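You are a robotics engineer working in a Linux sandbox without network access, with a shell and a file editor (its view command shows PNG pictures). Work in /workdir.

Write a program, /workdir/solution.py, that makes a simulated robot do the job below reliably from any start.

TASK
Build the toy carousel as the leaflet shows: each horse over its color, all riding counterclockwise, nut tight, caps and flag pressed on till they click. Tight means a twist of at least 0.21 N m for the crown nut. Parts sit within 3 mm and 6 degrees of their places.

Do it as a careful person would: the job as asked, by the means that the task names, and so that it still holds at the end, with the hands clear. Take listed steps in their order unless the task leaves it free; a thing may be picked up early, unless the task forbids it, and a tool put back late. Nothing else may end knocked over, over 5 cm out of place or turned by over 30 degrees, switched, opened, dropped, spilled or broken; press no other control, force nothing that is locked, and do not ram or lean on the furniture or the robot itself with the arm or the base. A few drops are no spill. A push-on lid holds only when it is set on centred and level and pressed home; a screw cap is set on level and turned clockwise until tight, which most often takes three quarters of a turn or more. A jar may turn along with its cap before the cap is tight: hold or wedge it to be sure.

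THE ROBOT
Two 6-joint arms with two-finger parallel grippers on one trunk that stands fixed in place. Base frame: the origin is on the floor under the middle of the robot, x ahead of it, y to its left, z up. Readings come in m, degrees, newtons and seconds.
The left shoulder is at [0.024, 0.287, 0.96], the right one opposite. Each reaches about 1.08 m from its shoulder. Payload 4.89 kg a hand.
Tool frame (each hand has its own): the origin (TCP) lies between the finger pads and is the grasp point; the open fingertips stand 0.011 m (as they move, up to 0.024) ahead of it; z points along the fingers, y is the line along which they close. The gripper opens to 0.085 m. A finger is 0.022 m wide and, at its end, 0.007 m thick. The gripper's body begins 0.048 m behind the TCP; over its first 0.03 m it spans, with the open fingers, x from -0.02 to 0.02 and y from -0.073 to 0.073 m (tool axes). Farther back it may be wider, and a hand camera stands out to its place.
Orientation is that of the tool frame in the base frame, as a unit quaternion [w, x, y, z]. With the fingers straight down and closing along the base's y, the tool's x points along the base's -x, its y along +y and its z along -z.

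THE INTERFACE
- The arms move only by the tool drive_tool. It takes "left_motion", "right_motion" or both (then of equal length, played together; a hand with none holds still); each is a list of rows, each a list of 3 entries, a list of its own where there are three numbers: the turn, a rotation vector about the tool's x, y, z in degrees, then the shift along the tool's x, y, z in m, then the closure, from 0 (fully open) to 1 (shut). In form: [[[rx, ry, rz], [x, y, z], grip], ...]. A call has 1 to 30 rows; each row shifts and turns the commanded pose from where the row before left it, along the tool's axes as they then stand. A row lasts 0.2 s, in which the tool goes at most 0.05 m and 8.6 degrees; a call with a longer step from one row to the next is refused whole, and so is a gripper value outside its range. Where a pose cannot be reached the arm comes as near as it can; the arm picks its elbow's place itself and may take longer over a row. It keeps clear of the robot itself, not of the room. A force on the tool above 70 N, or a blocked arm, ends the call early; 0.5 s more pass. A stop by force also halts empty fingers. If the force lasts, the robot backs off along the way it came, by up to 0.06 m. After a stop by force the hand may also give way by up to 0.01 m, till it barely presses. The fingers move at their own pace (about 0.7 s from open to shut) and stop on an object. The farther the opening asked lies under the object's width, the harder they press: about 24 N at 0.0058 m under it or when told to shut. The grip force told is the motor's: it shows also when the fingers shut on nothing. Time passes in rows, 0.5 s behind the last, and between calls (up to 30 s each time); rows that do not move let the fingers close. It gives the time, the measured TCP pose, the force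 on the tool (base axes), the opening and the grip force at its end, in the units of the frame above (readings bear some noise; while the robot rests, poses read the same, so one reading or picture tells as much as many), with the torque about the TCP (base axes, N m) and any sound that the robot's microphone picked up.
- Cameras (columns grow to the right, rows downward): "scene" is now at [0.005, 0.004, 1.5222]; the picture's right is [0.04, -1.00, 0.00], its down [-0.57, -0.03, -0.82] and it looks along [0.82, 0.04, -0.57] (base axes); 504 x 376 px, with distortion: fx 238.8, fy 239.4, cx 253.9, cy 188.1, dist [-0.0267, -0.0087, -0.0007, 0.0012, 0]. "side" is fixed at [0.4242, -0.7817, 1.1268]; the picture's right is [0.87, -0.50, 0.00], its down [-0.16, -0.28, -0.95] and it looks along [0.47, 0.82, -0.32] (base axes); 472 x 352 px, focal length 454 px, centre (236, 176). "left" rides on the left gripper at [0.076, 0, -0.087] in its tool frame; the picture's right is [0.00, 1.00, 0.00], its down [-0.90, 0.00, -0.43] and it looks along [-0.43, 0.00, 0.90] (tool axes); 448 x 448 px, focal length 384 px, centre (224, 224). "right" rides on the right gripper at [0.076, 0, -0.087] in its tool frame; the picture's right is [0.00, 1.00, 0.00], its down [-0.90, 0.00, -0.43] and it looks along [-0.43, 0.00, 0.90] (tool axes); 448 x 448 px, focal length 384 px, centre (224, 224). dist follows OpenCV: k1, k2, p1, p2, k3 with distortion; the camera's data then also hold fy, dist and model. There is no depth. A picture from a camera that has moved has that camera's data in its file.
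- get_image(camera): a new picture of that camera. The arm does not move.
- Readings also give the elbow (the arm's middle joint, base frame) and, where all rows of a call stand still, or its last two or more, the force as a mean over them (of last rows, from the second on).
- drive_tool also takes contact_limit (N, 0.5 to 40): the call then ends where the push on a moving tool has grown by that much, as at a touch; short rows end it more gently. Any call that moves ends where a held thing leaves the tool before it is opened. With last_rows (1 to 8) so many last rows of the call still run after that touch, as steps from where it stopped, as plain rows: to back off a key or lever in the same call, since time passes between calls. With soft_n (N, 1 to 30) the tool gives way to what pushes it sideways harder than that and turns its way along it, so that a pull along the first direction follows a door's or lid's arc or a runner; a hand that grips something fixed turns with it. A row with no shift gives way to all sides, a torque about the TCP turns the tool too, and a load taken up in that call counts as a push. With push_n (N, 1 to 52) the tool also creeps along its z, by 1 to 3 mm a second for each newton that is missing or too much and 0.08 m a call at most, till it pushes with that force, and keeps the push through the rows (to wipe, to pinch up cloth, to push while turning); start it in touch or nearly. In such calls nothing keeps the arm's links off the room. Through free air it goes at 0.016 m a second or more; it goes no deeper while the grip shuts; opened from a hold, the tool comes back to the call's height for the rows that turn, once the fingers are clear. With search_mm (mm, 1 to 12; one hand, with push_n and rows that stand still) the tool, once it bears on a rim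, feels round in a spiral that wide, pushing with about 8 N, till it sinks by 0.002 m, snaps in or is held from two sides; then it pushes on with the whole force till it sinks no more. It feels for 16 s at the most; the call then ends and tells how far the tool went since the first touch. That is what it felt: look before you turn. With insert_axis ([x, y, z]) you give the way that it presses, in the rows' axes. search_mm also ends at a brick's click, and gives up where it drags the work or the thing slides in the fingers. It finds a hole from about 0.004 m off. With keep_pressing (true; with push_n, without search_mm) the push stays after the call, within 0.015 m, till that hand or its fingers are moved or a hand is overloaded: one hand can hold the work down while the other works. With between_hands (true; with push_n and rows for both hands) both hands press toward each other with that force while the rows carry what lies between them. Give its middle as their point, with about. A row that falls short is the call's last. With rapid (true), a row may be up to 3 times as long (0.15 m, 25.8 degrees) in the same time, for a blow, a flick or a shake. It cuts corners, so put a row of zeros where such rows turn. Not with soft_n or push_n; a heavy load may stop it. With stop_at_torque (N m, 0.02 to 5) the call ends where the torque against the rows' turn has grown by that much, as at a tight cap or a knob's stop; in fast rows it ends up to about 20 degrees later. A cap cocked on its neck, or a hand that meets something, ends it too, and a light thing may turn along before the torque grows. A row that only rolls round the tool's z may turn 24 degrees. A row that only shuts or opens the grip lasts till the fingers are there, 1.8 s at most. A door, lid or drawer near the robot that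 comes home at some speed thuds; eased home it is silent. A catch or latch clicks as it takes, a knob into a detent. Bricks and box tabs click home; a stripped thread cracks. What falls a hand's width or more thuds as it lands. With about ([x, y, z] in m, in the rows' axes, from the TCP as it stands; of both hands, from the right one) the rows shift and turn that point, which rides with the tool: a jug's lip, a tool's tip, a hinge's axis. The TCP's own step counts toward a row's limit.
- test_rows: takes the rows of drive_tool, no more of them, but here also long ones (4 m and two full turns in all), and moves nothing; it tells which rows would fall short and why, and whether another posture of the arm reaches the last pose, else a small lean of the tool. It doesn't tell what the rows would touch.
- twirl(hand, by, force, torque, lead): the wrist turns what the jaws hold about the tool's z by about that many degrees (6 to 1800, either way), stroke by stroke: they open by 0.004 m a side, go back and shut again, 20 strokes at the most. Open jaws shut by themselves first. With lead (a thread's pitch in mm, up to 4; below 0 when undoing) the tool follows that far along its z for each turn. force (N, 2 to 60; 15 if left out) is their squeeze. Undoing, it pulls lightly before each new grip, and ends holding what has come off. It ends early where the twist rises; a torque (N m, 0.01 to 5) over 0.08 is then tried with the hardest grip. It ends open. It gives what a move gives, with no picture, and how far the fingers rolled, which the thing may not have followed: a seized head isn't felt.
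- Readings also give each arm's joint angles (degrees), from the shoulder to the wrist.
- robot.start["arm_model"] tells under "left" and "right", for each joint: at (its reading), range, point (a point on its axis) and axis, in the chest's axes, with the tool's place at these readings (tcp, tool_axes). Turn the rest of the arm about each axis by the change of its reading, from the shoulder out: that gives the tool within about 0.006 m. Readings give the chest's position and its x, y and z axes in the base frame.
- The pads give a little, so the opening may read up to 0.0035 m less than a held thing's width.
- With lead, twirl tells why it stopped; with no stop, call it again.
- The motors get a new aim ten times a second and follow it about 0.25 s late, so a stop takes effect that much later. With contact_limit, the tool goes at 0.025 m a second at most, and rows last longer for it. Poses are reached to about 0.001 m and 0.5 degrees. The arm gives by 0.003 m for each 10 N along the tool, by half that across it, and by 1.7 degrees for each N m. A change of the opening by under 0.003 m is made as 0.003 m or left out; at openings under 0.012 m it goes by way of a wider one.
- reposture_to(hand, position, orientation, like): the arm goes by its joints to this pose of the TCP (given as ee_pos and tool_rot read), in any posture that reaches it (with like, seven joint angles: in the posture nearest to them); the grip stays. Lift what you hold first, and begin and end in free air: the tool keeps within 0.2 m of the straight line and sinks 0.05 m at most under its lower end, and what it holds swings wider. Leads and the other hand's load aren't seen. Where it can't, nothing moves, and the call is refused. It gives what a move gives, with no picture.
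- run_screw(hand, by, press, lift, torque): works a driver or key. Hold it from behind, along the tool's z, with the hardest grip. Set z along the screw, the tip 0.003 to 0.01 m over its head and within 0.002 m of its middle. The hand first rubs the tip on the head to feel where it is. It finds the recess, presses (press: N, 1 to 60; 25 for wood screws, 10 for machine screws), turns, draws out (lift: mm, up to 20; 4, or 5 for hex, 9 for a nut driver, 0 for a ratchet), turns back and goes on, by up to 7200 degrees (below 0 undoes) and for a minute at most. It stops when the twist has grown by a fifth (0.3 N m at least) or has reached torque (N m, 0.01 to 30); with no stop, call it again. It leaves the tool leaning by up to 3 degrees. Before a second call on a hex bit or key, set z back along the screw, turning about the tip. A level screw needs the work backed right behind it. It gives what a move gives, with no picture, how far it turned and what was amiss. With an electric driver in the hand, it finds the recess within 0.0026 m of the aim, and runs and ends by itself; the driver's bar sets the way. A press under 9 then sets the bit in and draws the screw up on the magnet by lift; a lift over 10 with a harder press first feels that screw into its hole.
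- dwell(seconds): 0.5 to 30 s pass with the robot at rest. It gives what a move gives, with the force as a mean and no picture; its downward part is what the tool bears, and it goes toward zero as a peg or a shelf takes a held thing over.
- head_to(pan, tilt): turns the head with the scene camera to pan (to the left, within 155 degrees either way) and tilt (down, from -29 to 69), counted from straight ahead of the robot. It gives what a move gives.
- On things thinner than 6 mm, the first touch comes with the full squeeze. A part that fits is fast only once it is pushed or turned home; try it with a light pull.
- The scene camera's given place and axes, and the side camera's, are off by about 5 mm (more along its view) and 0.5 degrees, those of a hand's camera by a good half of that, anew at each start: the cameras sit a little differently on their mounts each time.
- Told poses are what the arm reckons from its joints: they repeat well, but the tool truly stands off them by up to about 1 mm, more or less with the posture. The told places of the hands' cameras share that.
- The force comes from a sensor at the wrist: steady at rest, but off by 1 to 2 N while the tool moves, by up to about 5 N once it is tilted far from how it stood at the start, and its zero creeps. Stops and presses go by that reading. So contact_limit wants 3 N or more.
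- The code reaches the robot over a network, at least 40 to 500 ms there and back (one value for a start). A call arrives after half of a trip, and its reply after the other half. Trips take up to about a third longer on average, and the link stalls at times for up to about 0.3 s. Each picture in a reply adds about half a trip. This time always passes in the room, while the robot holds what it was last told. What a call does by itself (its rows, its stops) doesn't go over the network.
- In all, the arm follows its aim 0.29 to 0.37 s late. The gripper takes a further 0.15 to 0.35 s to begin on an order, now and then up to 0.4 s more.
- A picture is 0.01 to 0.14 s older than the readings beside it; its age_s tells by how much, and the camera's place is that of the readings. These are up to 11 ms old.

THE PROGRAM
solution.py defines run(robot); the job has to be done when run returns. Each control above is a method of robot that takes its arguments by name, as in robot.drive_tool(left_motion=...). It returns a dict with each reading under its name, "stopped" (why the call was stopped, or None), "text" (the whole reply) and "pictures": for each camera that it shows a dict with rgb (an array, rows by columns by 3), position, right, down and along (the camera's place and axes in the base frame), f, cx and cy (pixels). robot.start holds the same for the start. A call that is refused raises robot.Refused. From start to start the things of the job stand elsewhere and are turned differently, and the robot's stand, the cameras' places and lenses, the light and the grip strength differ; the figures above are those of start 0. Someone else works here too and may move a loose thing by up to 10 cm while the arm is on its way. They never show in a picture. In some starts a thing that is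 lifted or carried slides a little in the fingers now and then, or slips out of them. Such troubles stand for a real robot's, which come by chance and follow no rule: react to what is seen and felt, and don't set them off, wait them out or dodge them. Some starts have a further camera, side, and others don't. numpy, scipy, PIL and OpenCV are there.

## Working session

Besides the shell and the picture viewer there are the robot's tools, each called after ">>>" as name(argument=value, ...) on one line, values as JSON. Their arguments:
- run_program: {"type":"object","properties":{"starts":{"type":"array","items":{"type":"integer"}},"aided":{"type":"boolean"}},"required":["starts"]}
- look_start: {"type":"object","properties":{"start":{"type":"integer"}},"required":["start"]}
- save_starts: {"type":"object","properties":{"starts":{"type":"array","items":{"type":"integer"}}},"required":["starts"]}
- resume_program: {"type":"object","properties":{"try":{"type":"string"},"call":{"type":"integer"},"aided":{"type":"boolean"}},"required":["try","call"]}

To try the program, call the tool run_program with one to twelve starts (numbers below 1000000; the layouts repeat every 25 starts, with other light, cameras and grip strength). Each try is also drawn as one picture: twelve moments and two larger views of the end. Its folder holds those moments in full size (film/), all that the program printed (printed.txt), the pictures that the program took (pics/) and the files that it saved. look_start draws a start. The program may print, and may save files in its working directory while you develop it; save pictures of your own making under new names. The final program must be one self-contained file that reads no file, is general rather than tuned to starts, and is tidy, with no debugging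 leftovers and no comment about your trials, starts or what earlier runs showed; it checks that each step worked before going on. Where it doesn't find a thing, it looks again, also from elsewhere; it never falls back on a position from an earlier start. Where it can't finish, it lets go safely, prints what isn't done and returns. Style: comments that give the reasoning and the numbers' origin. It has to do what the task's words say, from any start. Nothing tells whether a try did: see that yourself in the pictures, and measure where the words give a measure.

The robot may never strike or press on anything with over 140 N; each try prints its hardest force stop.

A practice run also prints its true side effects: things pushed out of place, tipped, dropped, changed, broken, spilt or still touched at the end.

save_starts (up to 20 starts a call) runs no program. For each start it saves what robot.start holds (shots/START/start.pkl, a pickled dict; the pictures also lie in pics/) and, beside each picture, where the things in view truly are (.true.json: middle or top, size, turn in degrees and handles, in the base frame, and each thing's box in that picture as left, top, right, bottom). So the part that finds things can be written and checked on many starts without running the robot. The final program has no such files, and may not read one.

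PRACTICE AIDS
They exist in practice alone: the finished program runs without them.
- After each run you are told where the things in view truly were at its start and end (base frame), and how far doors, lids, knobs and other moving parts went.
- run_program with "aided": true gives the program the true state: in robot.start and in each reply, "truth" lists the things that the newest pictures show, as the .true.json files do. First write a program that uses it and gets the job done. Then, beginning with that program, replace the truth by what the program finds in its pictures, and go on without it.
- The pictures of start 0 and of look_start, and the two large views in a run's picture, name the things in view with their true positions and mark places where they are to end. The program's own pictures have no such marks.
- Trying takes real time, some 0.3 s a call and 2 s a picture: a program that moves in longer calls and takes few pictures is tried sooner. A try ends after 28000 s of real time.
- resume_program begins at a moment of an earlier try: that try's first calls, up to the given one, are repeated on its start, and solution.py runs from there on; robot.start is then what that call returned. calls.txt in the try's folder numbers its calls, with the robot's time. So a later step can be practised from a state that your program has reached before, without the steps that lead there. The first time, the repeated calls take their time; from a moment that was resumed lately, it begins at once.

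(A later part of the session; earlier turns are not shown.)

```bash
cd /workdir; cat src/e_plan.py
```

```text
# ---------------------------------------------------------------------------------------
# Planning: which hand takes a part how, and by which way it goes.
# ---------------------------------------------------------------------------------------

# Where the pads may meet each kind of part (mm): the point, the part's width there, the
# turn of the closing line about the bore, and how far the tips may go past the point.
# The first hold is the best: a pole along the pads' whole length doesn't turn in them.
HOLDS = {
    'column': [((0, 0, 94), 38, 0, (10,))],
    'pole': [((0, 0, 77), 7.8, 0, (17,)), ((0, 0, 93), 7.8, 0, (12,))],
    'horse': [((0, 0, 30), 16, 0, (8,))],
    'cap': [((0, 0, 7.5), 17.5, 0, (5, 3.5, 2))],
    'canopy': [((0, 0, 52), 29.7, 0, (7, 5, 3))],
    'nut': [((0, 0, 7.5), 27, 0, (5, 3.5, 2))],
    'flag': [((0, 0, 8), 19, 0, (5.5, 4, 2.5))],
    'deck': [((0, 0, 168), 7.5, 0, (10,))],
}
# Further holds for a part on its side: a pole by its collar, a horse by chest and tail.
LYING_HOLDS = {
    'pole': [((0, 0, 97), 7.8, 0, (9, 5)), ((0, 0, 49), 14.3, 0, (5, 3.5, 2))],
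    'horse': [((-5, 0, 15), 63, 90, (8, 5, 3))],
}
ROOM = 14 * MM          # the fingers go down this much wider than the part,
RELEASE = 9 * MM        # and let go by this much
STEEPEST = 56           # degrees from straight down; beyond it the wrist nears the table
HEADINGS = np.arange(0, 360, 10.0)
STRAYS = 0.1            # how far someone else may move a thing
GOOD = 12               # a plan that costs less has room to spare


class Move:
    """One carry: the arm, the part's pose in its tool frame, the part's width between the
    pads, and its pose afterwards."""

    def __init__(self, cost, part, arm, grasp, width, to):
        self.cost, self.part, self.arm = cost, part, arm
        self.grasp, self.width, self.to = grasp, width, to
        self.is_relay = False


def cheapest(moves):
    return min(filter(None, moves), key=lambda move: move.cost, default=None)


def grasps(kind, upright):
    """Yields, for each hold and each pitch about the closing line, the part's width, the
    line's turn, and tool poses in the part's frame with their costs, the fullest contact
    first."""
    holds = HOLDS[kind] + ([] if upright else LYING_HOLDS.get(kind, []))
    for rank, (point, width, turn, depths) in enumerate(holds):
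        cost, x, depth = np.array(sorted((abs(x) / 12 + (depths[0] - d) / 4 + 3 * (rank > 0), x, d)
                                         for x in (0, -3, 3, -6, 6) for d in depths)).T
        on_pad = pose(place=-np.c_[x * MM, 0 * x, fingertip(width * MM) - depth * MM])
        for angle in np.arange(-172.5, 181, 7.5):
            yield width * MM, turn, tool_at(np.array(point) * MM, turn, angle) @ on_pad, cost


def level_spins(part, T, turn):
    """Groups of turns about the bore by which a part at T is held with a level closing
    line; within a group the hand leans alike."""
    if not has_heading(part, T) or part.kind == 'deck':
        return [HEADINGS]
    first = 0 if part.kind == 'horse' or abs(T[2, 2]) > 0.9 else bearing(T[2, :2]) - turn
    return [np.array([first]), np.array([first + 180.0])]


def balls_of(part, T):
    return np.c_[put(T, part.shape.balls[:, :3]), part.shape.balls[:, 3]]


class Planner:
    """Knows where the things are, and finds poses and ways among them."""

    def __init__(self, robot):
        self.arms = [Arm(robot, 'left'), Arm(robot, 'right')]
        self.parts = make_kit()
        self.deck, self.canopy, self.rack = self.parts[:3]
        self.table = 0.74       # a usual table's height, till the cameras have measured it
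        self.caution = []       # further posts, where unseen things may stand
        self.cells = grid((0.4, -0.8), (1.1, 0.8), 0.01)
        self.bare = np.zeros(self.cells.shape[:2], bool)    # cells that showed the table's top

    def kind(self, kind):
        return [part for part in self.parts if part.kind == kind]

    def relocate(self, part, T):
        """A part takes along what it carries."""
        for rider in self.parts:
            if rider.on is part:
                rider.pose = T @ inv(part.pose) @ rider.pose
        part.pose = T

    def set_on(self, part):
        """A part's pose on the carousel: at its seat, or short of it if it is not yet fast."""
        short = 0 if part.fast else STEPS[part.kind][2] * MM
        return self.deck.pose @ seat_of(part.kind, part.disc) @ shift(z=short)

    def pole_at(self, T):
        """The mounted pole that a part at T is on, in a list; it passes between the fingers."""
        return [pole for pole in self.kind('pole')
                if pole.on is self.deck and norm(pole.pose[:2, 3] - T[:2, 3]) < 0.01]

    def posts(self, *without):
        without = [*without, *(arm.load for arm in self.arms)]
        return np.vstack([np.zeros((0, 4)), *self.caution] + [
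            p.posts() for p in self.parts
            if p.pose is not None and p not in without and (p.on is None or p.on not in without)])

    def gaps(self, arm, joints, balls, posts):
        """The least gap to things and to the table, for each posture."""
        T, links = arm.posture(joints)
        centres = np.concatenate([put(T, balls[:, :3]), links], -2)
        radii = np.r_[balls[:, 3], np.full(links.shape[-2], 0.07)]
        return clearance(centres, radii, posts), (centres[..., 2] - radii).min(-1) - self.table

    def rate(self, arm, T, openings, posts, rise=0.0, margin=1.5 * MM):
        """The cost of tool poses: inf where the arm can't stand there or rise from there."""
        joints, above = arm.joints(T), arm.joints(moved(T, rise * UP))
        tilt = 180 - lean(T)
        # The other arm waits beyond 0.45 m on its own side, and a wall may be near.
        wrist = -arm.side * (T[:, 1, 3] - arm.hand * T[:, 1, 2])
        fine = (arm.reaches(joints) & arm.reaches(above) & (tilt < STEEPEST + 1.5 - margin / MM)
                & (abs(joints[:, 5] - above[:, 5]) < 90) & (wrist > -0.28) & (wrist < 0.72))
        cost = np.full(len(T), np.inf)
        if fine.any():
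            balls = np.vstack([hand_balls(w) for w in openings])
            gap, floor = self.gaps(arm, joints[fine], balls, posts)
            elbow = np.minimum(joints[fine, 2], above[fine, 2] + 5)
            # A camera on the upper side of a leaning hand sees little past the held part.
            cost[fine] = np.where(
                (gap > margin) & (floor > margin - 0.3 * MM),
                (tilt[fine] / 35) ** 2 + 2 * np.maximum(T[fine, 2, 0], 0)
                + (np.maximum(32 - elbow, 0) / 14) ** 2 + (np.maximum(9 - gap / MM, 0) / 4) ** 2
                + (joints[fine, 5] / 200) ** 2 + np.maximum(-wrist[fine], 0) * 3, np.inf)
        return cost

    def best_pose(self, T, openings, posts, rise):
        """The arm and the one of the tool poses T that suit best; None if there are none."""
        cost = np.array([self.rate(arm, T, openings, posts, rise) for arm in self.arms])
        arm, index = np.unravel_index(cost.argmin(), cost.shape)
        return (self.arms[arm], T[index]) if np.isfinite(cost.min()) else None

    def carry(self, part, start, to, rise):
        """The best way to take a part from the pose start to the pose to in one grasp.
        rise is how far above its new place it has to come in."""
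        others = self.posts(part, *self.pole_at(to))
        around, best = np.vstack([self.posts(part, *self.pole_at(start)), part.posts(start)]), None
        for width, turn, holds, costs in grasps(part.kind, lean(start) < 20):
            pads, taken = hand_balls(width)[:15], level_spins(part, start, turn)
            # Only a round part may end turned about its bore in another way than it was.
            pairs = (zip(taken, taken) if not part.shape.is_round else
                     [(a, b) for a in taken for b in level_spins(part, to, turn)])
            for one, other in pairs:
                picks, places = start @ spin(one), to @ spin(other)
                ends = np.array([picks[0], places[0]])[:, None] @ holds
                if lean(ends).min() < 180 - STEEPEST or abs(ends[..., 2, 1]).max() > 0.3:
                    continue
                # The pads must stay off the table; small parts may be let go 3 mm high.
                low = (put(ends, pads[:, :3])[..., 2] - pads[:, 3]).min(-1) - self.table
                fit = np.flatnonzero((low[0] > 1.8 * MM) & (low[1] > -1.2 * MM))
                if not len(fit):
                    continue
                hold, places = holds[fit[0]], moved(places, max(1.8 * MM - low[1, fit[0]], 0) * UP)
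                for arm in self.arms:
                    a = self.rate(arm, picks @ hold, (width + ROOM,), around, 0.05)
                    if a.min() + costs[fit[0]] >= (best.cost if best else np.inf):
                        continue
                    b = self.rate(arm, places @ hold, (width, width + RELEASE), others, rise)
                    if part.kind == 'cap':
                        # Seen along its horse, a pole's tip is hidden or hard to make out.
                        b += 3 * ((places @ hold)[:, :3, 1] @ to[:3, 1]) ** 8
                    cost = a.min() + 1.5 * b.min() + costs[fit[0]]
                    if cost < (best.cost if best else np.inf):
                        turned = spin(one[a.argmin()])
                        best = Move(cost, part, arm, inv(turned @ hold), width,
                                    places[b.argmin()] @ inv(turned))
        return best

    def spots(self, part):
        """Some free places on the table for a part, those that both arms reach well first."""
        room = part.shape.radius + 0.02
        cells = self.cells[cv2.distanceTransform(np.uint8(self.bare), cv2.DIST_L2, 5) > room * 100]
        for x, y, _, radius in self.posts(part):
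            cells = cells[norm(cells - (x, y)) > radius + room + 0.01]
        cells, spots = cells[np.argsort(norm((cells - (0.66, 0)) * (1.5, 1)))], []
        while len(cells) and len(spots) < 5:
            spots.append(np.r_[cells[0], self.table])
            cells = cells[norm(cells - cells[0]) > 0.07]
        return spots

    def relay(self, part, to, rise):
        """The first of two carries, with a stop on the table: there the part changes hands,
        or is taken anew to be turned further."""
        lying = part.kind == 'pole' or lean(part.pose) > 135
        rest, best = pose(LYING if lying else UPRIGHT), None
        for spot in self.spots(part):
            for heading in range(0, 360, 30) if has_heading(part, rest) else [0]:
                stop = set_down(part.shape, spin(heading) @ rest, spot)
                second = self.carry(part, stop, to, rise)
                first = second and self.carry(part, part.pose, stop, 0.03)
                if first:
                    first.cost, first.is_relay = first.cost + second.cost + 4, True
                    best = cheapest([best, first])
            if best and best.cost < GOOD + 4:
                break
        return best

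    def viewpoint(self, arm, target, distance, heading=0.0, tilt=0.0):
        """A tool pose whose camera looks at target from about that far; None if there is
        none. The heading counts from the direction in which the arm reaches out."""
        T = tool_at(target, bearing(target - arm.base) + heading, tilt)
        farther = distance + np.array([0, 0.03, 0.06, 0.1, 0.14])[:, None]
        T = T @ pose(place=-CAMERA_PLACE - CAMERA_AXIS * farther)
        fine = np.isfinite(self.rate(arm, T, (WIDE_OPEN,), self.posts(), margin=15 * MM))
        return T[fine][0] if fine.any() else None

    def climb(self, arm, T, height):
        """Postures that raise the tool: straight up as far as the arm reaches, and from
        there by the shoulder alone, which swings it up and a little back."""
        count = int(np.ceil(height / 0.03))
        joints = arm.joints(moved(np.repeat(T[None], count + 1, 0),
                                  np.linspace(0, height, count + 1)[:, None] * UP))
        for i in range(1, count + 1):
            if not arm.reaches(joints[i]) or abs(joints[i] - joints[i - 1]).max() > 30:
                swing = np.degrees(height / count / (arm.upper + arm.fore))
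                joints[i] = joints[i - 1] - swing * np.array([0, 1, 0, 1, 0, 0])
        return joints

    def raised(self, arm, T, height):
        return arm.posture(self.climb(arm, T, height)[-1])[0]

    def route(self, arm, goal, opening):
        """Tool poses up, and from there across and down to goal, no higher than it takes to
        pass everything by 12 mm. What slips out of the fingers then doesn't fall far."""
        balls = [hand_balls(arm.opening), hand_balls(opening)]
        balls = np.vstack(balls + ([balls_of(arm.load, arm.grasp)] if arm.load else []))
        posts = np.vstack([self.posts()] + [p.posts() + (0, 0, 0, STRAYS) for p in self.parts
                                            if p.lost and p.pose is not None])
        if np.isnan(arm.joints(np.array([arm.aim, goal]))).any():
            raise Trouble('a pose is out of reach')
        heights = (0, 0.02, 0.045, 0.075, 0.11, 0.15, 0.2, 0.26, 0.32)
        ups, downs = ([(h, joints) for h in heights for joints in [self.climb(arm, T, h)]
                       if np.min(self.gaps(arm, joints[-1], balls, posts)) > 12 * MM]
                      for T in (arm.aim, goal))
        for _, up, down in sorted(((a + 1.1 * b, up, down[::-1]) for a, up in ups
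                                   for b, down in downs), key=lambda way: way[0]):
            across = arm.sweep(up[-1], down[0])
            way = np.linspace(up[-1], down[0], 3 * len(across) + 1)
            if np.min(self.gaps(arm, way, balls, posts)) > 12 * MM:
                # A row of rest at each corner keeps the lagging arm from cutting it.
                rising = arm.through([*up[1:], *up[1:][-1:]], arm.aim)
                return rising, arm.through([*across, *down[:-1][:1], *down[1:]],
                                           (rising or [arm.aim])[-1])
        raise Trouble('there is no free way')

    def go(self, arm, goal, opening=None):
        """Move an arm, with the other one out of the way."""
        for other in self.arms:
            if other is not arm:
                self.park(other)
        self.travel(arm, goal, arm.opening if opening is None else opening)

    def park(self, arm):
        """Beside the table's front corner, where the other arm doesn't come."""
        place = np.array([0.48, -0.52 * arm.side, 1.04])
        if norm(arm.aim[:3, 3] - place) > 0.02:
            self.travel(arm, tool_at(place), arm.opening)

    def travel(self, arm, goal, opening):
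        rising, onward = self.route(arm, goal, opening)
        if opening != arm.opening:
            # The fingers move only once they are clear of what they have let go.
            if rising:
                arm.play(rising, rest=0)
            arm.set_opening(opening)
            rising = []
        arm.play(rising + onward)
```

```bash
cd /workdir; cat src/g_job.py
```

```text
# ---------------------------------------------------------------------------------------
# The job.
# ---------------------------------------------------------------------------------------

HOVER = 0.06            # the hand looks at a part from this far above its grasp,
ABOVE = 0.025           # and at a pin with the part held this far above it
CREEP = 2 * MM          # a row's step where a touch is due: it then ends at under 10 N
TOUCH = 4               # N; the force reading is off by 1 to 2 N in motion
HARDEST = 56            # N; push fits take 45 N at the most
TWIST = 0.3             # N m; well over the 0.21 asked, as the reading is off by about 0.05
PITCH = 1.25            # mm, of the rod's thread
PRESSED = ('cap', 'flag')
FASTENED = (*PRESSED, 'nut')
SEARCHED = ('pole', 'nut', 'flag')      # these are held stiffly enough to be rubbed about
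# Offsets for a part that has caught: a widening spiral whose steps cross its middle.
PECKS = np.array([k ** 0.6 * np.array([np.cos(2.6 * k), np.sin(2.6 * k), 0])
                  for k in range(10)]) * 0.9 * MM


class Job:
    def __init__(self, robot):
        self.robot = robot
        self.world = Planner(robot)
        self.lookout = Lookout(robot, self.world)
        self.deck = self.world.deck

    def mounted(self, kind):
        return [part for part in self.world.kind(kind) if part.on is self.deck]

    def persist(self, step, kind):
        """Call a step till it tells that all is done; after trouble, look and try anew."""
        troubles = 0
        for _ in range(40):
            try:
                self.empty_hands()
                self.lookout.find_lost(kind, 'rack' if kind == 'pole' else kind)
                if step(kind):
                    return
            except (Trouble, self.robot.Refused) as trouble:
                troubles += 1
                print(f'Trouble: {trouble}')
                if troubles > 7:
                    raise
        raise Trouble('no headway')

    def build(self):
        self.lookout.survey()
        for kind in STEPS:
            # The deck can be carried by its rod only till the canopy is on.
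            if kind in ('column', 'canopy'):
                self.persist(self.bring_near, 'deck')
            self.persist(self.mount_next, kind)
            if kind in ('horse', 'cap'):
                self.persist(self.true_up, kind)

    # -- Taking and setting down --------------------------------------------------------

    def reach_for(self, move):
        """Hover over the part till it is seen to lie still, then go down round it."""
        world, arm, part = self.world, move.arm, move.part
        opening = min(move.width + ROOM, WIDE_OPEN)
        for _ in range(3):
            before = part.pose
            world.go(arm, moved(part.pose @ inv(move.grasp), HOVER * UP), opening)
            self.lookout.look(arm, part)
            if part.lost or part.on and part.on.lost:
                raise Trouble(f'the {part.name} is not where it was')
            if norm(part.pose[:3, 3] - before[:3, 3]) < 4 * MM:
                break
        else:
            raise Trouble(f'the {part.name} keeps moving')
        T = part.pose @ inv(move.grasp)
        posts = world.posts(part, *world.pole_at(part.pose))
        if np.isinf(world.rate(arm, T[None], (opening,), posts, margin=0)):
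            raise Trouble(f'the {part.name} has to be taken in another way')
        self.descend(arm, T)

    def descend(self, arm, T):
        arm.play(arm.line(moved(T, 0.03 * UP), 0.02))
        if arm.play(arm.line(T, 4 * MM), touch=TOUCH + 1) and arm.aim[2, 3] > T[2, 3] + 3 * MM:
            raise Trouble('the fingers met something on their way down')

    def pick(self, move):
        arm, part = move.arm, move.part
        self.reach_for(move)
        arm.set_opening(0)
        width = arm.read('gripper_width')
        if not 0.8 * move.width - 1.5 * MM < width < move.width + 4 * MM:
            arm.set_opening(min(move.width + ROOM, WIDE_OPEN))
            raise Trouble(f'the fingers missed the {part.name}')
        # The pads centre the part and square it up; what is left of the arm's error is a
        # turn about the closing line and a shift across it.
        error = inv(arm.measured()) @ part.pose @ inv(move.grasp)
        arm.taken = pose(turn_of(error) * (0, 1, 0), error[:3, 3] * (1, 0, 1)) @ move.grasp
        arm.load, arm.grasp, arm.width = part, arm.taken, width
        arm.origin, part.on = (part.pose, part.on), None

    def release(self, arm):
        part = arm.load
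        self.world.relocate(part, arm.measured() @ arm.grasp)
        arm.load = None
        arm.set_opening(min(arm.width + RELEASE, WIDE_OPEN))

    def put_down(self, arm, to):
        """Lower the held part till the table takes it."""
        world, part = self.world, arm.load
        to = moved(to, (world.table - put(to, part.shape.corners)[:, 2].min()) * UP)
        world.go(arm, moved(to @ inv(arm.grasp), 0.02 * UP))
        self.lookout.look(arm)
        T = to @ inv(arm.grasp)
        arm.play(arm.line(moved(T, 0.02 * UP)))
        arm.play(arm.line(moved(T, -3 * MM * UP), CREEP), touch=TOUCH)
        self.release(arm)
        world.relocate(part, moved(part.pose, (to[2, 3] - part.pose[2, 3]) * UP))

    def put_away(self, arm):
        """Lay the held part on a free spot, as it was taken; a pole goes back in the rack."""
        world, part = self.world, arm.load
        was, holder = arm.origin
        if holder is world.rack and not holder.lost:
            world.go(arm, moved(was @ inv(arm.grasp), 0.04 * UP))
            view = self.lookout.look(arm)
            if not holder.lost and self.lower(arm, was, moved(was, 19 * MM * UP), view.tool):
                self.release(arm)
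                part.on = holder
                return
        T = stood_up(was) if lean(was) < 20 else was
        stops = [set_down(part.shape, spin(heading) @ T, spot)
                 for spot in world.spots(part) for heading in range(0, 360, 45)]
        cost = world.rate(arm, np.reshape(stops, (-1, 4, 4)) @ inv(arm.grasp),
                          (arm.width, arm.width + RELEASE), world.posts(), 0.03, -3 * MM)
        if not np.isfinite(cost).any():
            raise Trouble(f'there is no place to put the {part.name} down')
        self.put_down(arm, stops[cost.argmin()])
        part.lost = part.fallen = part.kind == 'pole'

    def empty_hands(self):
        """After trouble: note what has fallen, and put away what is still held."""
        for arm in self.world.arms:
            part = arm.load
            if part and arm.holds():
                self.put_away(arm)
            elif part:
                T = arm.measured() @ arm.grasp
                T = set_down(part.shape, T, np.r_[T[:2, 3], self.world.table])
                self.world.relocate(part, T)
                arm.load, part.lost, part.fallen = None, True, part is not self.deck
                self.robot.dwell(seconds=2)     # it may still be rolling
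                arm.set_opening(min(arm.width + RELEASE, WIDE_OPEN))

    # -- Mounting -------------------------------------------------------------------------

    def mount_next(self, kind):
        """Mount one more part of a kind, or make the last one fast. True when all are done."""
        world = self.world
        for part in self.mounted(kind):
            if kind in FASTENED and not part.fast and part.tries < (7 if kind == 'nut' else 3):
                part.tries += 1
                self.tighten(part) if kind == 'nut' else self.press(part)
                return False
        loose = [part for part in world.kind(kind) if part.on is not self.deck]
        if not loose:
            return True
        move, disc = self.choose(kind, loose)
        if kind == 'canopy' and not move.is_relay:
            # Once held, it hides the whole carousel from the camera.
            if self.lookout.visit(move.arm, self.deck.pose[:3, 3] + 0.12 * UP, 0.24):
                self.lookout.look(move.arm)
        self.pick(move)
        move.part.disc = disc
        if move.is_relay:
            self.put_down(move.arm, move.to)
        else:
            self.insert(move.arm, move.to)
        return False

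    def choose(self, kind, loose):
        """The next carry. The far discs come first, while nothing stands before them."""
        world, deck = self.world, self.deck
        taken = [part.disc for part in self.mounted(kind)]
        discs = [None] if len(world.kind(kind)) == 1 else sorted(
            (c for c in COLOURS if c not in taken), key=lambda c: -(deck.pose @ SEATS[c])[0, 3])
        rise, plans = (STEPS[kind][1] + 15) * MM, []
        for relay in (False, True):
            for disc in discs:
                to = deck.pose @ seat_of(kind, disc)
                move = cheapest(world.relay(p, to, rise) if relay else world.carry(p, p.pose, to, rise)
                                for p in loose if kind != 'horse' or p.colour == disc)
                if move and move.cost < GOOD + 8 * relay:
                    return move, disc
                plans += [(move, disc)] if move else []
        if not plans:
            raise Trouble(f'no way was found to bring a {kind} to its place')
        return min(plans, key=lambda plan: plan[0].cost)

    def target(self, part, to, view):
        """The held part's pose at its seat, and where it first meets the pin's tip or the
        hole. A round part keeps the heading of the pose to."""
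        seat = self.deck.pose @ seat_of(part.kind, part.disc)
        if part.shape.is_round:
            seat = moved(to, seat[:3, 3] - to[:3, 3])
        if part.disc is None:
            seat = moved(seat, np.r_[self.lookout.rod_top(view)[:2] - seat[:2, 3], 0])
        entry = moved(seat, STEPS[part.kind][1] * MM * UP)
        for pole in self.world.pole_at(seat):
            entry[:2, 3] = put(pole.pose, POLE.height * UP[None])[0, :2]
        return seat, entry

    def hover(self, arm, to):
        """Hold the part over its entry, so high that the pin still shows past it, and look
        till it is seen to be there. Gives the seat, the entry and the tool's pose."""
        world, part = self.world, arm.load
        seat, entry = self.target(part, to, None)
        for _ in range(4):
            # If the carousel was moved, a round part may have to be turned to suit the arm.
            turns = wrap(HEADINGS) if part.shape.is_round else np.zeros(1)
            cost = abs(turns) / 4 + world.rate(
                arm, seat @ spin(turns) @ inv(arm.grasp), (arm.width, arm.width + RELEASE),
                world.posts(*world.pole_at(seat)), entry[2, 3] - seat[2, 3], 0)
            if np.isinf(cost.min()):
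                raise Trouble(f'the {part.name} does not get to its place as it is held')
            turn = spin(turns[cost.argmin()])
            T = moved(entry @ turn, ABOVE * UP) @ inv(arm.grasp)
            if norm(T[:2, 3] - arm.aim[:2, 3]) < 0.01 and norm(turn_of(inv(T) @ arm.aim)) < 8:
                arm.play(arm.line(T, 0.01))
            else:
                world.go(arm, T)
            view = self.lookout.look(arm, *world.pole_at(seat))
            if self.lookout.anchor().lost:
                raise Trouble('the carousel is not where it was')
            seat, entry = self.target(part, seat @ turn, view)
            if (norm(part.pose[:2, 3] - entry[:2, 3]) < 3 * MM
                    and norm(turn_of(inv(part.pose) @ entry)) < 1.5):
                break
        return seat, entry, view.tool

    def insert(self, arm, to):
        part = arm.load
        part.clicks = self.clicks()
        for _ in range(3):
            to, entry, tool = self.hover(arm, to)
            if self.lower(arm, to, entry, tool):
                break
        else:
            raise Trouble(f'the {part.name} does not go on')
        if part.kind in PRESSED:
            # Held, it stays level and its pole upright; at about 20 N the fingers slide.
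            self.push(arm, part, 20, 5 * MM)
        self.release(arm)
        part.on, part.tries = self.deck, 0
        part.pose = moved(to, (self.world.set_on(part)[2, 3] - to[2, 3]) * UP)
        self.confirm(arm, part)

    def lower(self, arm, seat, entry, tool):
        """Bring the held part from over its entry down to its seat; True if it got there,
        else it is drawn back. tool is the tool's pose as the last picture told it."""
        depth, rest = entry[2, 3] - seat[2, 3], STEPS[arm.load.kind][2] * MM
        if self.engage(arm, moved(arm.aim, entry[:3, 3] - (tool @ arm.grasp)[:3, 3]), entry):
            # A leaning pole is met at its tip, and then drawn upright.
            if norm(seat[:2, 3] - entry[:2, 3]) > 0.5 * MM:
                arm.nudge(np.r_[seat[:2, 3] - entry[:2, 3], 0], CREEP)
            # A long part rubs on its pin with up to 8 N, and may catch on the rod's steps.
            for attempt, limit in enumerate((6, 8, 10, 10, 12, 12)):
                if arm.height(seat) < rest + 2.5 * MM:
                    return True
                if attempt:
                    # Rubbed to and fro under a light push, it drops as it crosses the middle.
                    arm.play([moved(arm.aim, 0.65 * by - 1.5 * MM * UP)
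                              for by in np.repeat(PECKS[7::-1], 2, axis=0)])
                arm.nudge(-(arm.height(seat) + 2 * MM) * UP, CREEP, limit + 4 * (depth > 0.03))
            # It may only have slid in the fingers; from so near, its weight takes it home.
            if arm.height(seat) < min(depth - 3 * MM, 14 * MM):
                return True
        arm.nudge((ABOVE - arm.height(entry)) * UP, 5 * MM)
        return False

    def engage(self, arm, start, entry):
        """Get the held part's bore over its pin, or a pole into its hole. By the pictures it
        is at its entry when the tool is at start, but they err by up to 2 mm."""
        def sinks(limit):
            arm.nudge((start[2, 3] - 8 * MM - arm.aim[2, 3]) * UP, CREEP, limit)
            return arm.height(entry) < -3 * MM

        kind = arm.load.kind
        for attempt, offset in enumerate(PECKS):
            arm.nudge(np.r_[(start[:3, 3] + offset - arm.aim[:3, 3])[:2], 0], 0.01)
            if sinks(TOUCH):
                return True
            early = arm.height(entry)
            if early > 12 * MM:
                return False
            if early > 1 * MM and attempt == 0:
                # It hangs lower than was thought. If it was seen in the fingers, it is that
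                # much farther along the camera's line of sight.
                sight = (arm.aim @ arm.grasp)[:3, 3] - put(arm.aim, CAMERA_PLACE[None])[0]
                by = -early * (UP if kind == 'pole' else sight / sight[2])
                arm.taken = arm.grasp = inv(arm.aim) @ moved(arm.aim @ arm.grasp, by)
                start = moved(start, -by)
            if kind in SEARCHED:
                # A firmer push comes first: it may be on the slope of the mouth already.
                if not sinks(2 * TOUCH):
                    arm.feel_for_hole()
                return arm.height(entry) < -3 * MM
            # It is lifted for each new try, since rubbing would only drag a pole along.
            arm.nudge(3 * MM * UP)
        return False

    def confirm(self, arm, part):
        """See that a part which was let go sits where it should."""
        arm.play(arm.through(self.world.climb(arm, arm.aim, 0.045)[1:], arm.aim))
        fit = self.lookout.look(arm, part).fits.get(part)
        if fit and fit.share > 0.5 and fit.support < 0.3 and fit.count > 15:
            part.on, part.lost, part.fallen, part.fast = None, True, True, False
            raise Trouble(f'the {part.name} did not stay in its place')

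    # -- Making fast ----------------------------------------------------------------------

    def clicks(self):
        return sum(arm.clicks for arm in self.world.arms)

    def push(self, arm, part, most, travel):
        """Press down, harder step by step, till the part clicks, the force is the most
        allowed or the hand has gone so far."""
        # The arm gives twice as much along the tool as across it. The aim allows for that and
        # keeps the hand in its place, for a pole under load leans wherever it is let.
        step = arm.aim[:3, :3] @ (GIVE * -8 * arm.aim[2, :3])
        start = arm.read('ee_pos')
        for _ in range(16):
            gone, force = start - arm.read('ee_pos'), arm.read('wrist_force') - arm.idle_force
            part.fast = self.clicks() > part.clicks
            if part.fast or force[2] > most or gone[2] > travel:
                return
            arm.play([moved(arm.aim, step + 0.7 * gone * (1, 1, 0))], rest=3)

    def press(self, part):
        """Push a cap or the flag home with the fingertips. On the flag they stand 7 mm
        apart, astride its staff and pennant."""
        world, is_flag = self.world, part.kind == 'flag'
        opening, top = (7 * MM, 16.6 * MM) if is_flag else (0.0, CAP.height)
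        headings = bearing(part.pose[:2, 0]) + (np.array([0, 180]) if is_flag else HEADINGS)
        # A leaning hand bears with the lower edge of its tips, which are 22 mm wide.
        T = np.concatenate([tool_at((0, 0, top), headings, tilt)
                            @ shift(np.sign(tilt) * 10.5 * MM, 0, -fingertip(opening))
                            for tilt in (0, *range(10, 50, 5), -10, -20, -30)])
        posts = world.posts(part, *world.pole_at(part.pose))
        best = world.best_pose(moved(T, part.pose[:3, 3]), (opening,), posts, 0.03)
        if best is None:
            raise Trouble(f'no hand gets at the {part.name}')
        arm, T, before = *best, part.pose[:3, 3]
        world.go(arm, moved(T, 0.035 * UP), opening)
        self.lookout.look(arm, part)
        if self.lookout.anchor().lost or norm(part.pose[:3, 3] - before) > 8 * MM:
            return
        arm.play(arm.line(moved(T, part.pose[:3, 3] - before + 8 * MM * UP), 0.01), rest=4)
        if arm.nudge(-16 * MM * UP, CREEP, TOUCH):
            self.push(arm, part, HARDEST, 8 * MM)
        self.confirm(arm, part)
        part.fast = self.clicks() > part.clicks

    def over_rod(self, deck_pose, height):
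        """Upright tool poses on the rod's axis, with the tips that far over the table."""
        return tool_at(deck_pose[:3, 3] + (height + fingertip(27 * MM)) * UP, HEADINGS)

    def tighten(self, nut):
        """Screw the nut down by two more turns, or till it is tight."""
        world, opening = self.world, 27 * MM + ROOM
        T = self.over_rod(self.deck.pose, nut.pose[2, 3] - self.deck.pose[2, 3] + 3 * MM)
        best = world.best_pose(T, (opening,), world.posts(), 0.0)
        if best is None:
            raise Trouble('no hand gets upright over the nut')
        arm, T = best
        world.go(arm, world.raised(arm, T, 0.04), opening)
        view = self.lookout.look(arm, nut)
        if self.lookout.anchor().lost or norm(self.deck.pose[:2, 3] - T[:2, 3]) > 8 * MM:
            return
        place = np.r_[self.lookout.rod_top(view)[:2], nut.pose[2, 3] + 3 * MM + fingertip(27 * MM)]
        T = moved(T, place - T[:3, 3])
        arm.play(arm.through(world.climb(arm, T, 0.02)[:0:-1], arm.aim))
        if arm.play(arm.line(T, CREEP), touch=TOUCH) and arm.aim[2, 3] > T[2, 3] + 3 * MM:
            raise Trouble('the fingers met something on their way down')
        stop = arm.note(self.robot.twirl(hand=arm.name, by=720, lead=PITCH, torque=TWIST))
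        nut.pose = moved(nut.pose, (arm.measured()[2, 3] - T[2, 3]) * UP)
        arm.aim = arm.measured()
        arm.set_opening(opening)
        self.confirm(arm, nut)
        gap = nut.pose[2, 3] - self.deck.pose[2, 3] - STEPS['nut'][0] * MM
        nut.fast = 'torque asked for' in (stop or '') and gap < 2.5 * MM

    def true_up(self, _):
        """Set a horse or a cap right, with its pole, if it is over 3 degrees or 2 mm off (the
        job allows 6 and 3). True when none is."""
        world, parts = self.world, self.mounted('cap') + self.mounted('horse')
        arm = self.lookout.show(self.deck.pose[:3, 3] + 0.07 * UP, 0.27, 0, -20)
        if arm:
            self.lookout.look(arm, *parts)
        for part in parts:
            to = world.set_on(part)
            if part.shape.is_round:
                to = moved(stood_up(part.pose), to[:3, 3] - part.pose[:3, 3])
            off = norm(part.middle() - put(to, part.shape.middle[None])[0])
            is_off = off > 2 * MM or abs(turn_of(inv(part.pose) @ to)[2]) > 3
            move = is_off and part.nudges < 2 and world.carry(part, part.pose, to, 0)
            if move:
                part.nudges += 1
                self.reach_for(move)
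                move.arm.set_opening(0)
                move.arm.play(np.array(move.arm.line(to, CREEP, part.pose)) @ inv(move.grasp))
                move.arm.set_opening(move.width + RELEASE)
                part.pose = to
                self.confirm(move.arm, part)
                return False
        return True

    def bring_near(self, _):
        """The nut is turned with the hand upright over the rod. If the deck stands too far off
        for that, it is carried the least way that will do; small things in that way go first."""
        world, deck = self.world, self.deck

        def in_reach(T, elbow):
            poses = self.over_rod(T, ROD_END.height - 10 * MM)
            return any((arm.reaches(joints) & (joints[:, 2] > elbow)).any()
                       for arm in world.arms for joints in [arm.joints(poses)])

        def in_the_way(T):
            return [p for p in world.parts if p is not deck and p.on is None and p.pose is not None
                    and (norm(p.posts()[:, :2] - T[:2, 3]) - p.posts()[:, 3]).min() < 0.118]

        def cost(T):
            far = norm(T[:2, 3] - deck.pose[:2, 3])
            return far + (far > 0.045) + sum(0.015 if p.shape.radius < 0.06 else 2
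                                             for p in in_the_way(T))

        if in_reach(deck.pose, 15):
            return True
        places = [moved(deck.pose, np.r_[by, 0])
                  for by in grid((-0.16, -0.08), (0, 0.085), 0.008).reshape(-1, 2)]
        to = min((T for T in places if in_reach(T, 20)), key=cost, default=deck.pose)
        part, stops = deck, [to]
        for part in in_the_way(to)[:1]:
            world.caution = [deck.posts(to)]
            stops = [set_down(part.shape, part.pose, spot) for spot in world.spots(part)]
            world.caution = []
        move = cheapest(world.carry(part, part.pose, T, 0.03) for T in stops)
        if move is None or to is deck.pose:
            return True
        self.pick(move)
        self.put_down(move.arm, to if part is deck else move.to)
        return False

    def finish(self):
        """Let go of everything, get clear, and tell what isn't done."""
        try:
            self.empty_hands()
            for arm in self.world.arms:
                self.world.park(arm)
        except (Trouble, self.robot.Refused) as trouble:
            print(f'Not done: getting the hands clear, as {trouble}.')
        for kind in STEPS:
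            parts = self.world.kind(kind)
            left = [p for p in parts if p.on is not self.deck or kind in FASTENED and not p.fast]
            if left:
                print(f'Not done: {kind} ({len(left)} of {len(parts)}).')


def run(robot):
    job = Job(robot)
    try:
        job.build()
    except (Trouble, robot.Refused) as trouble:
        print(f'Giving up: {trouble}')
    job.finish()
```

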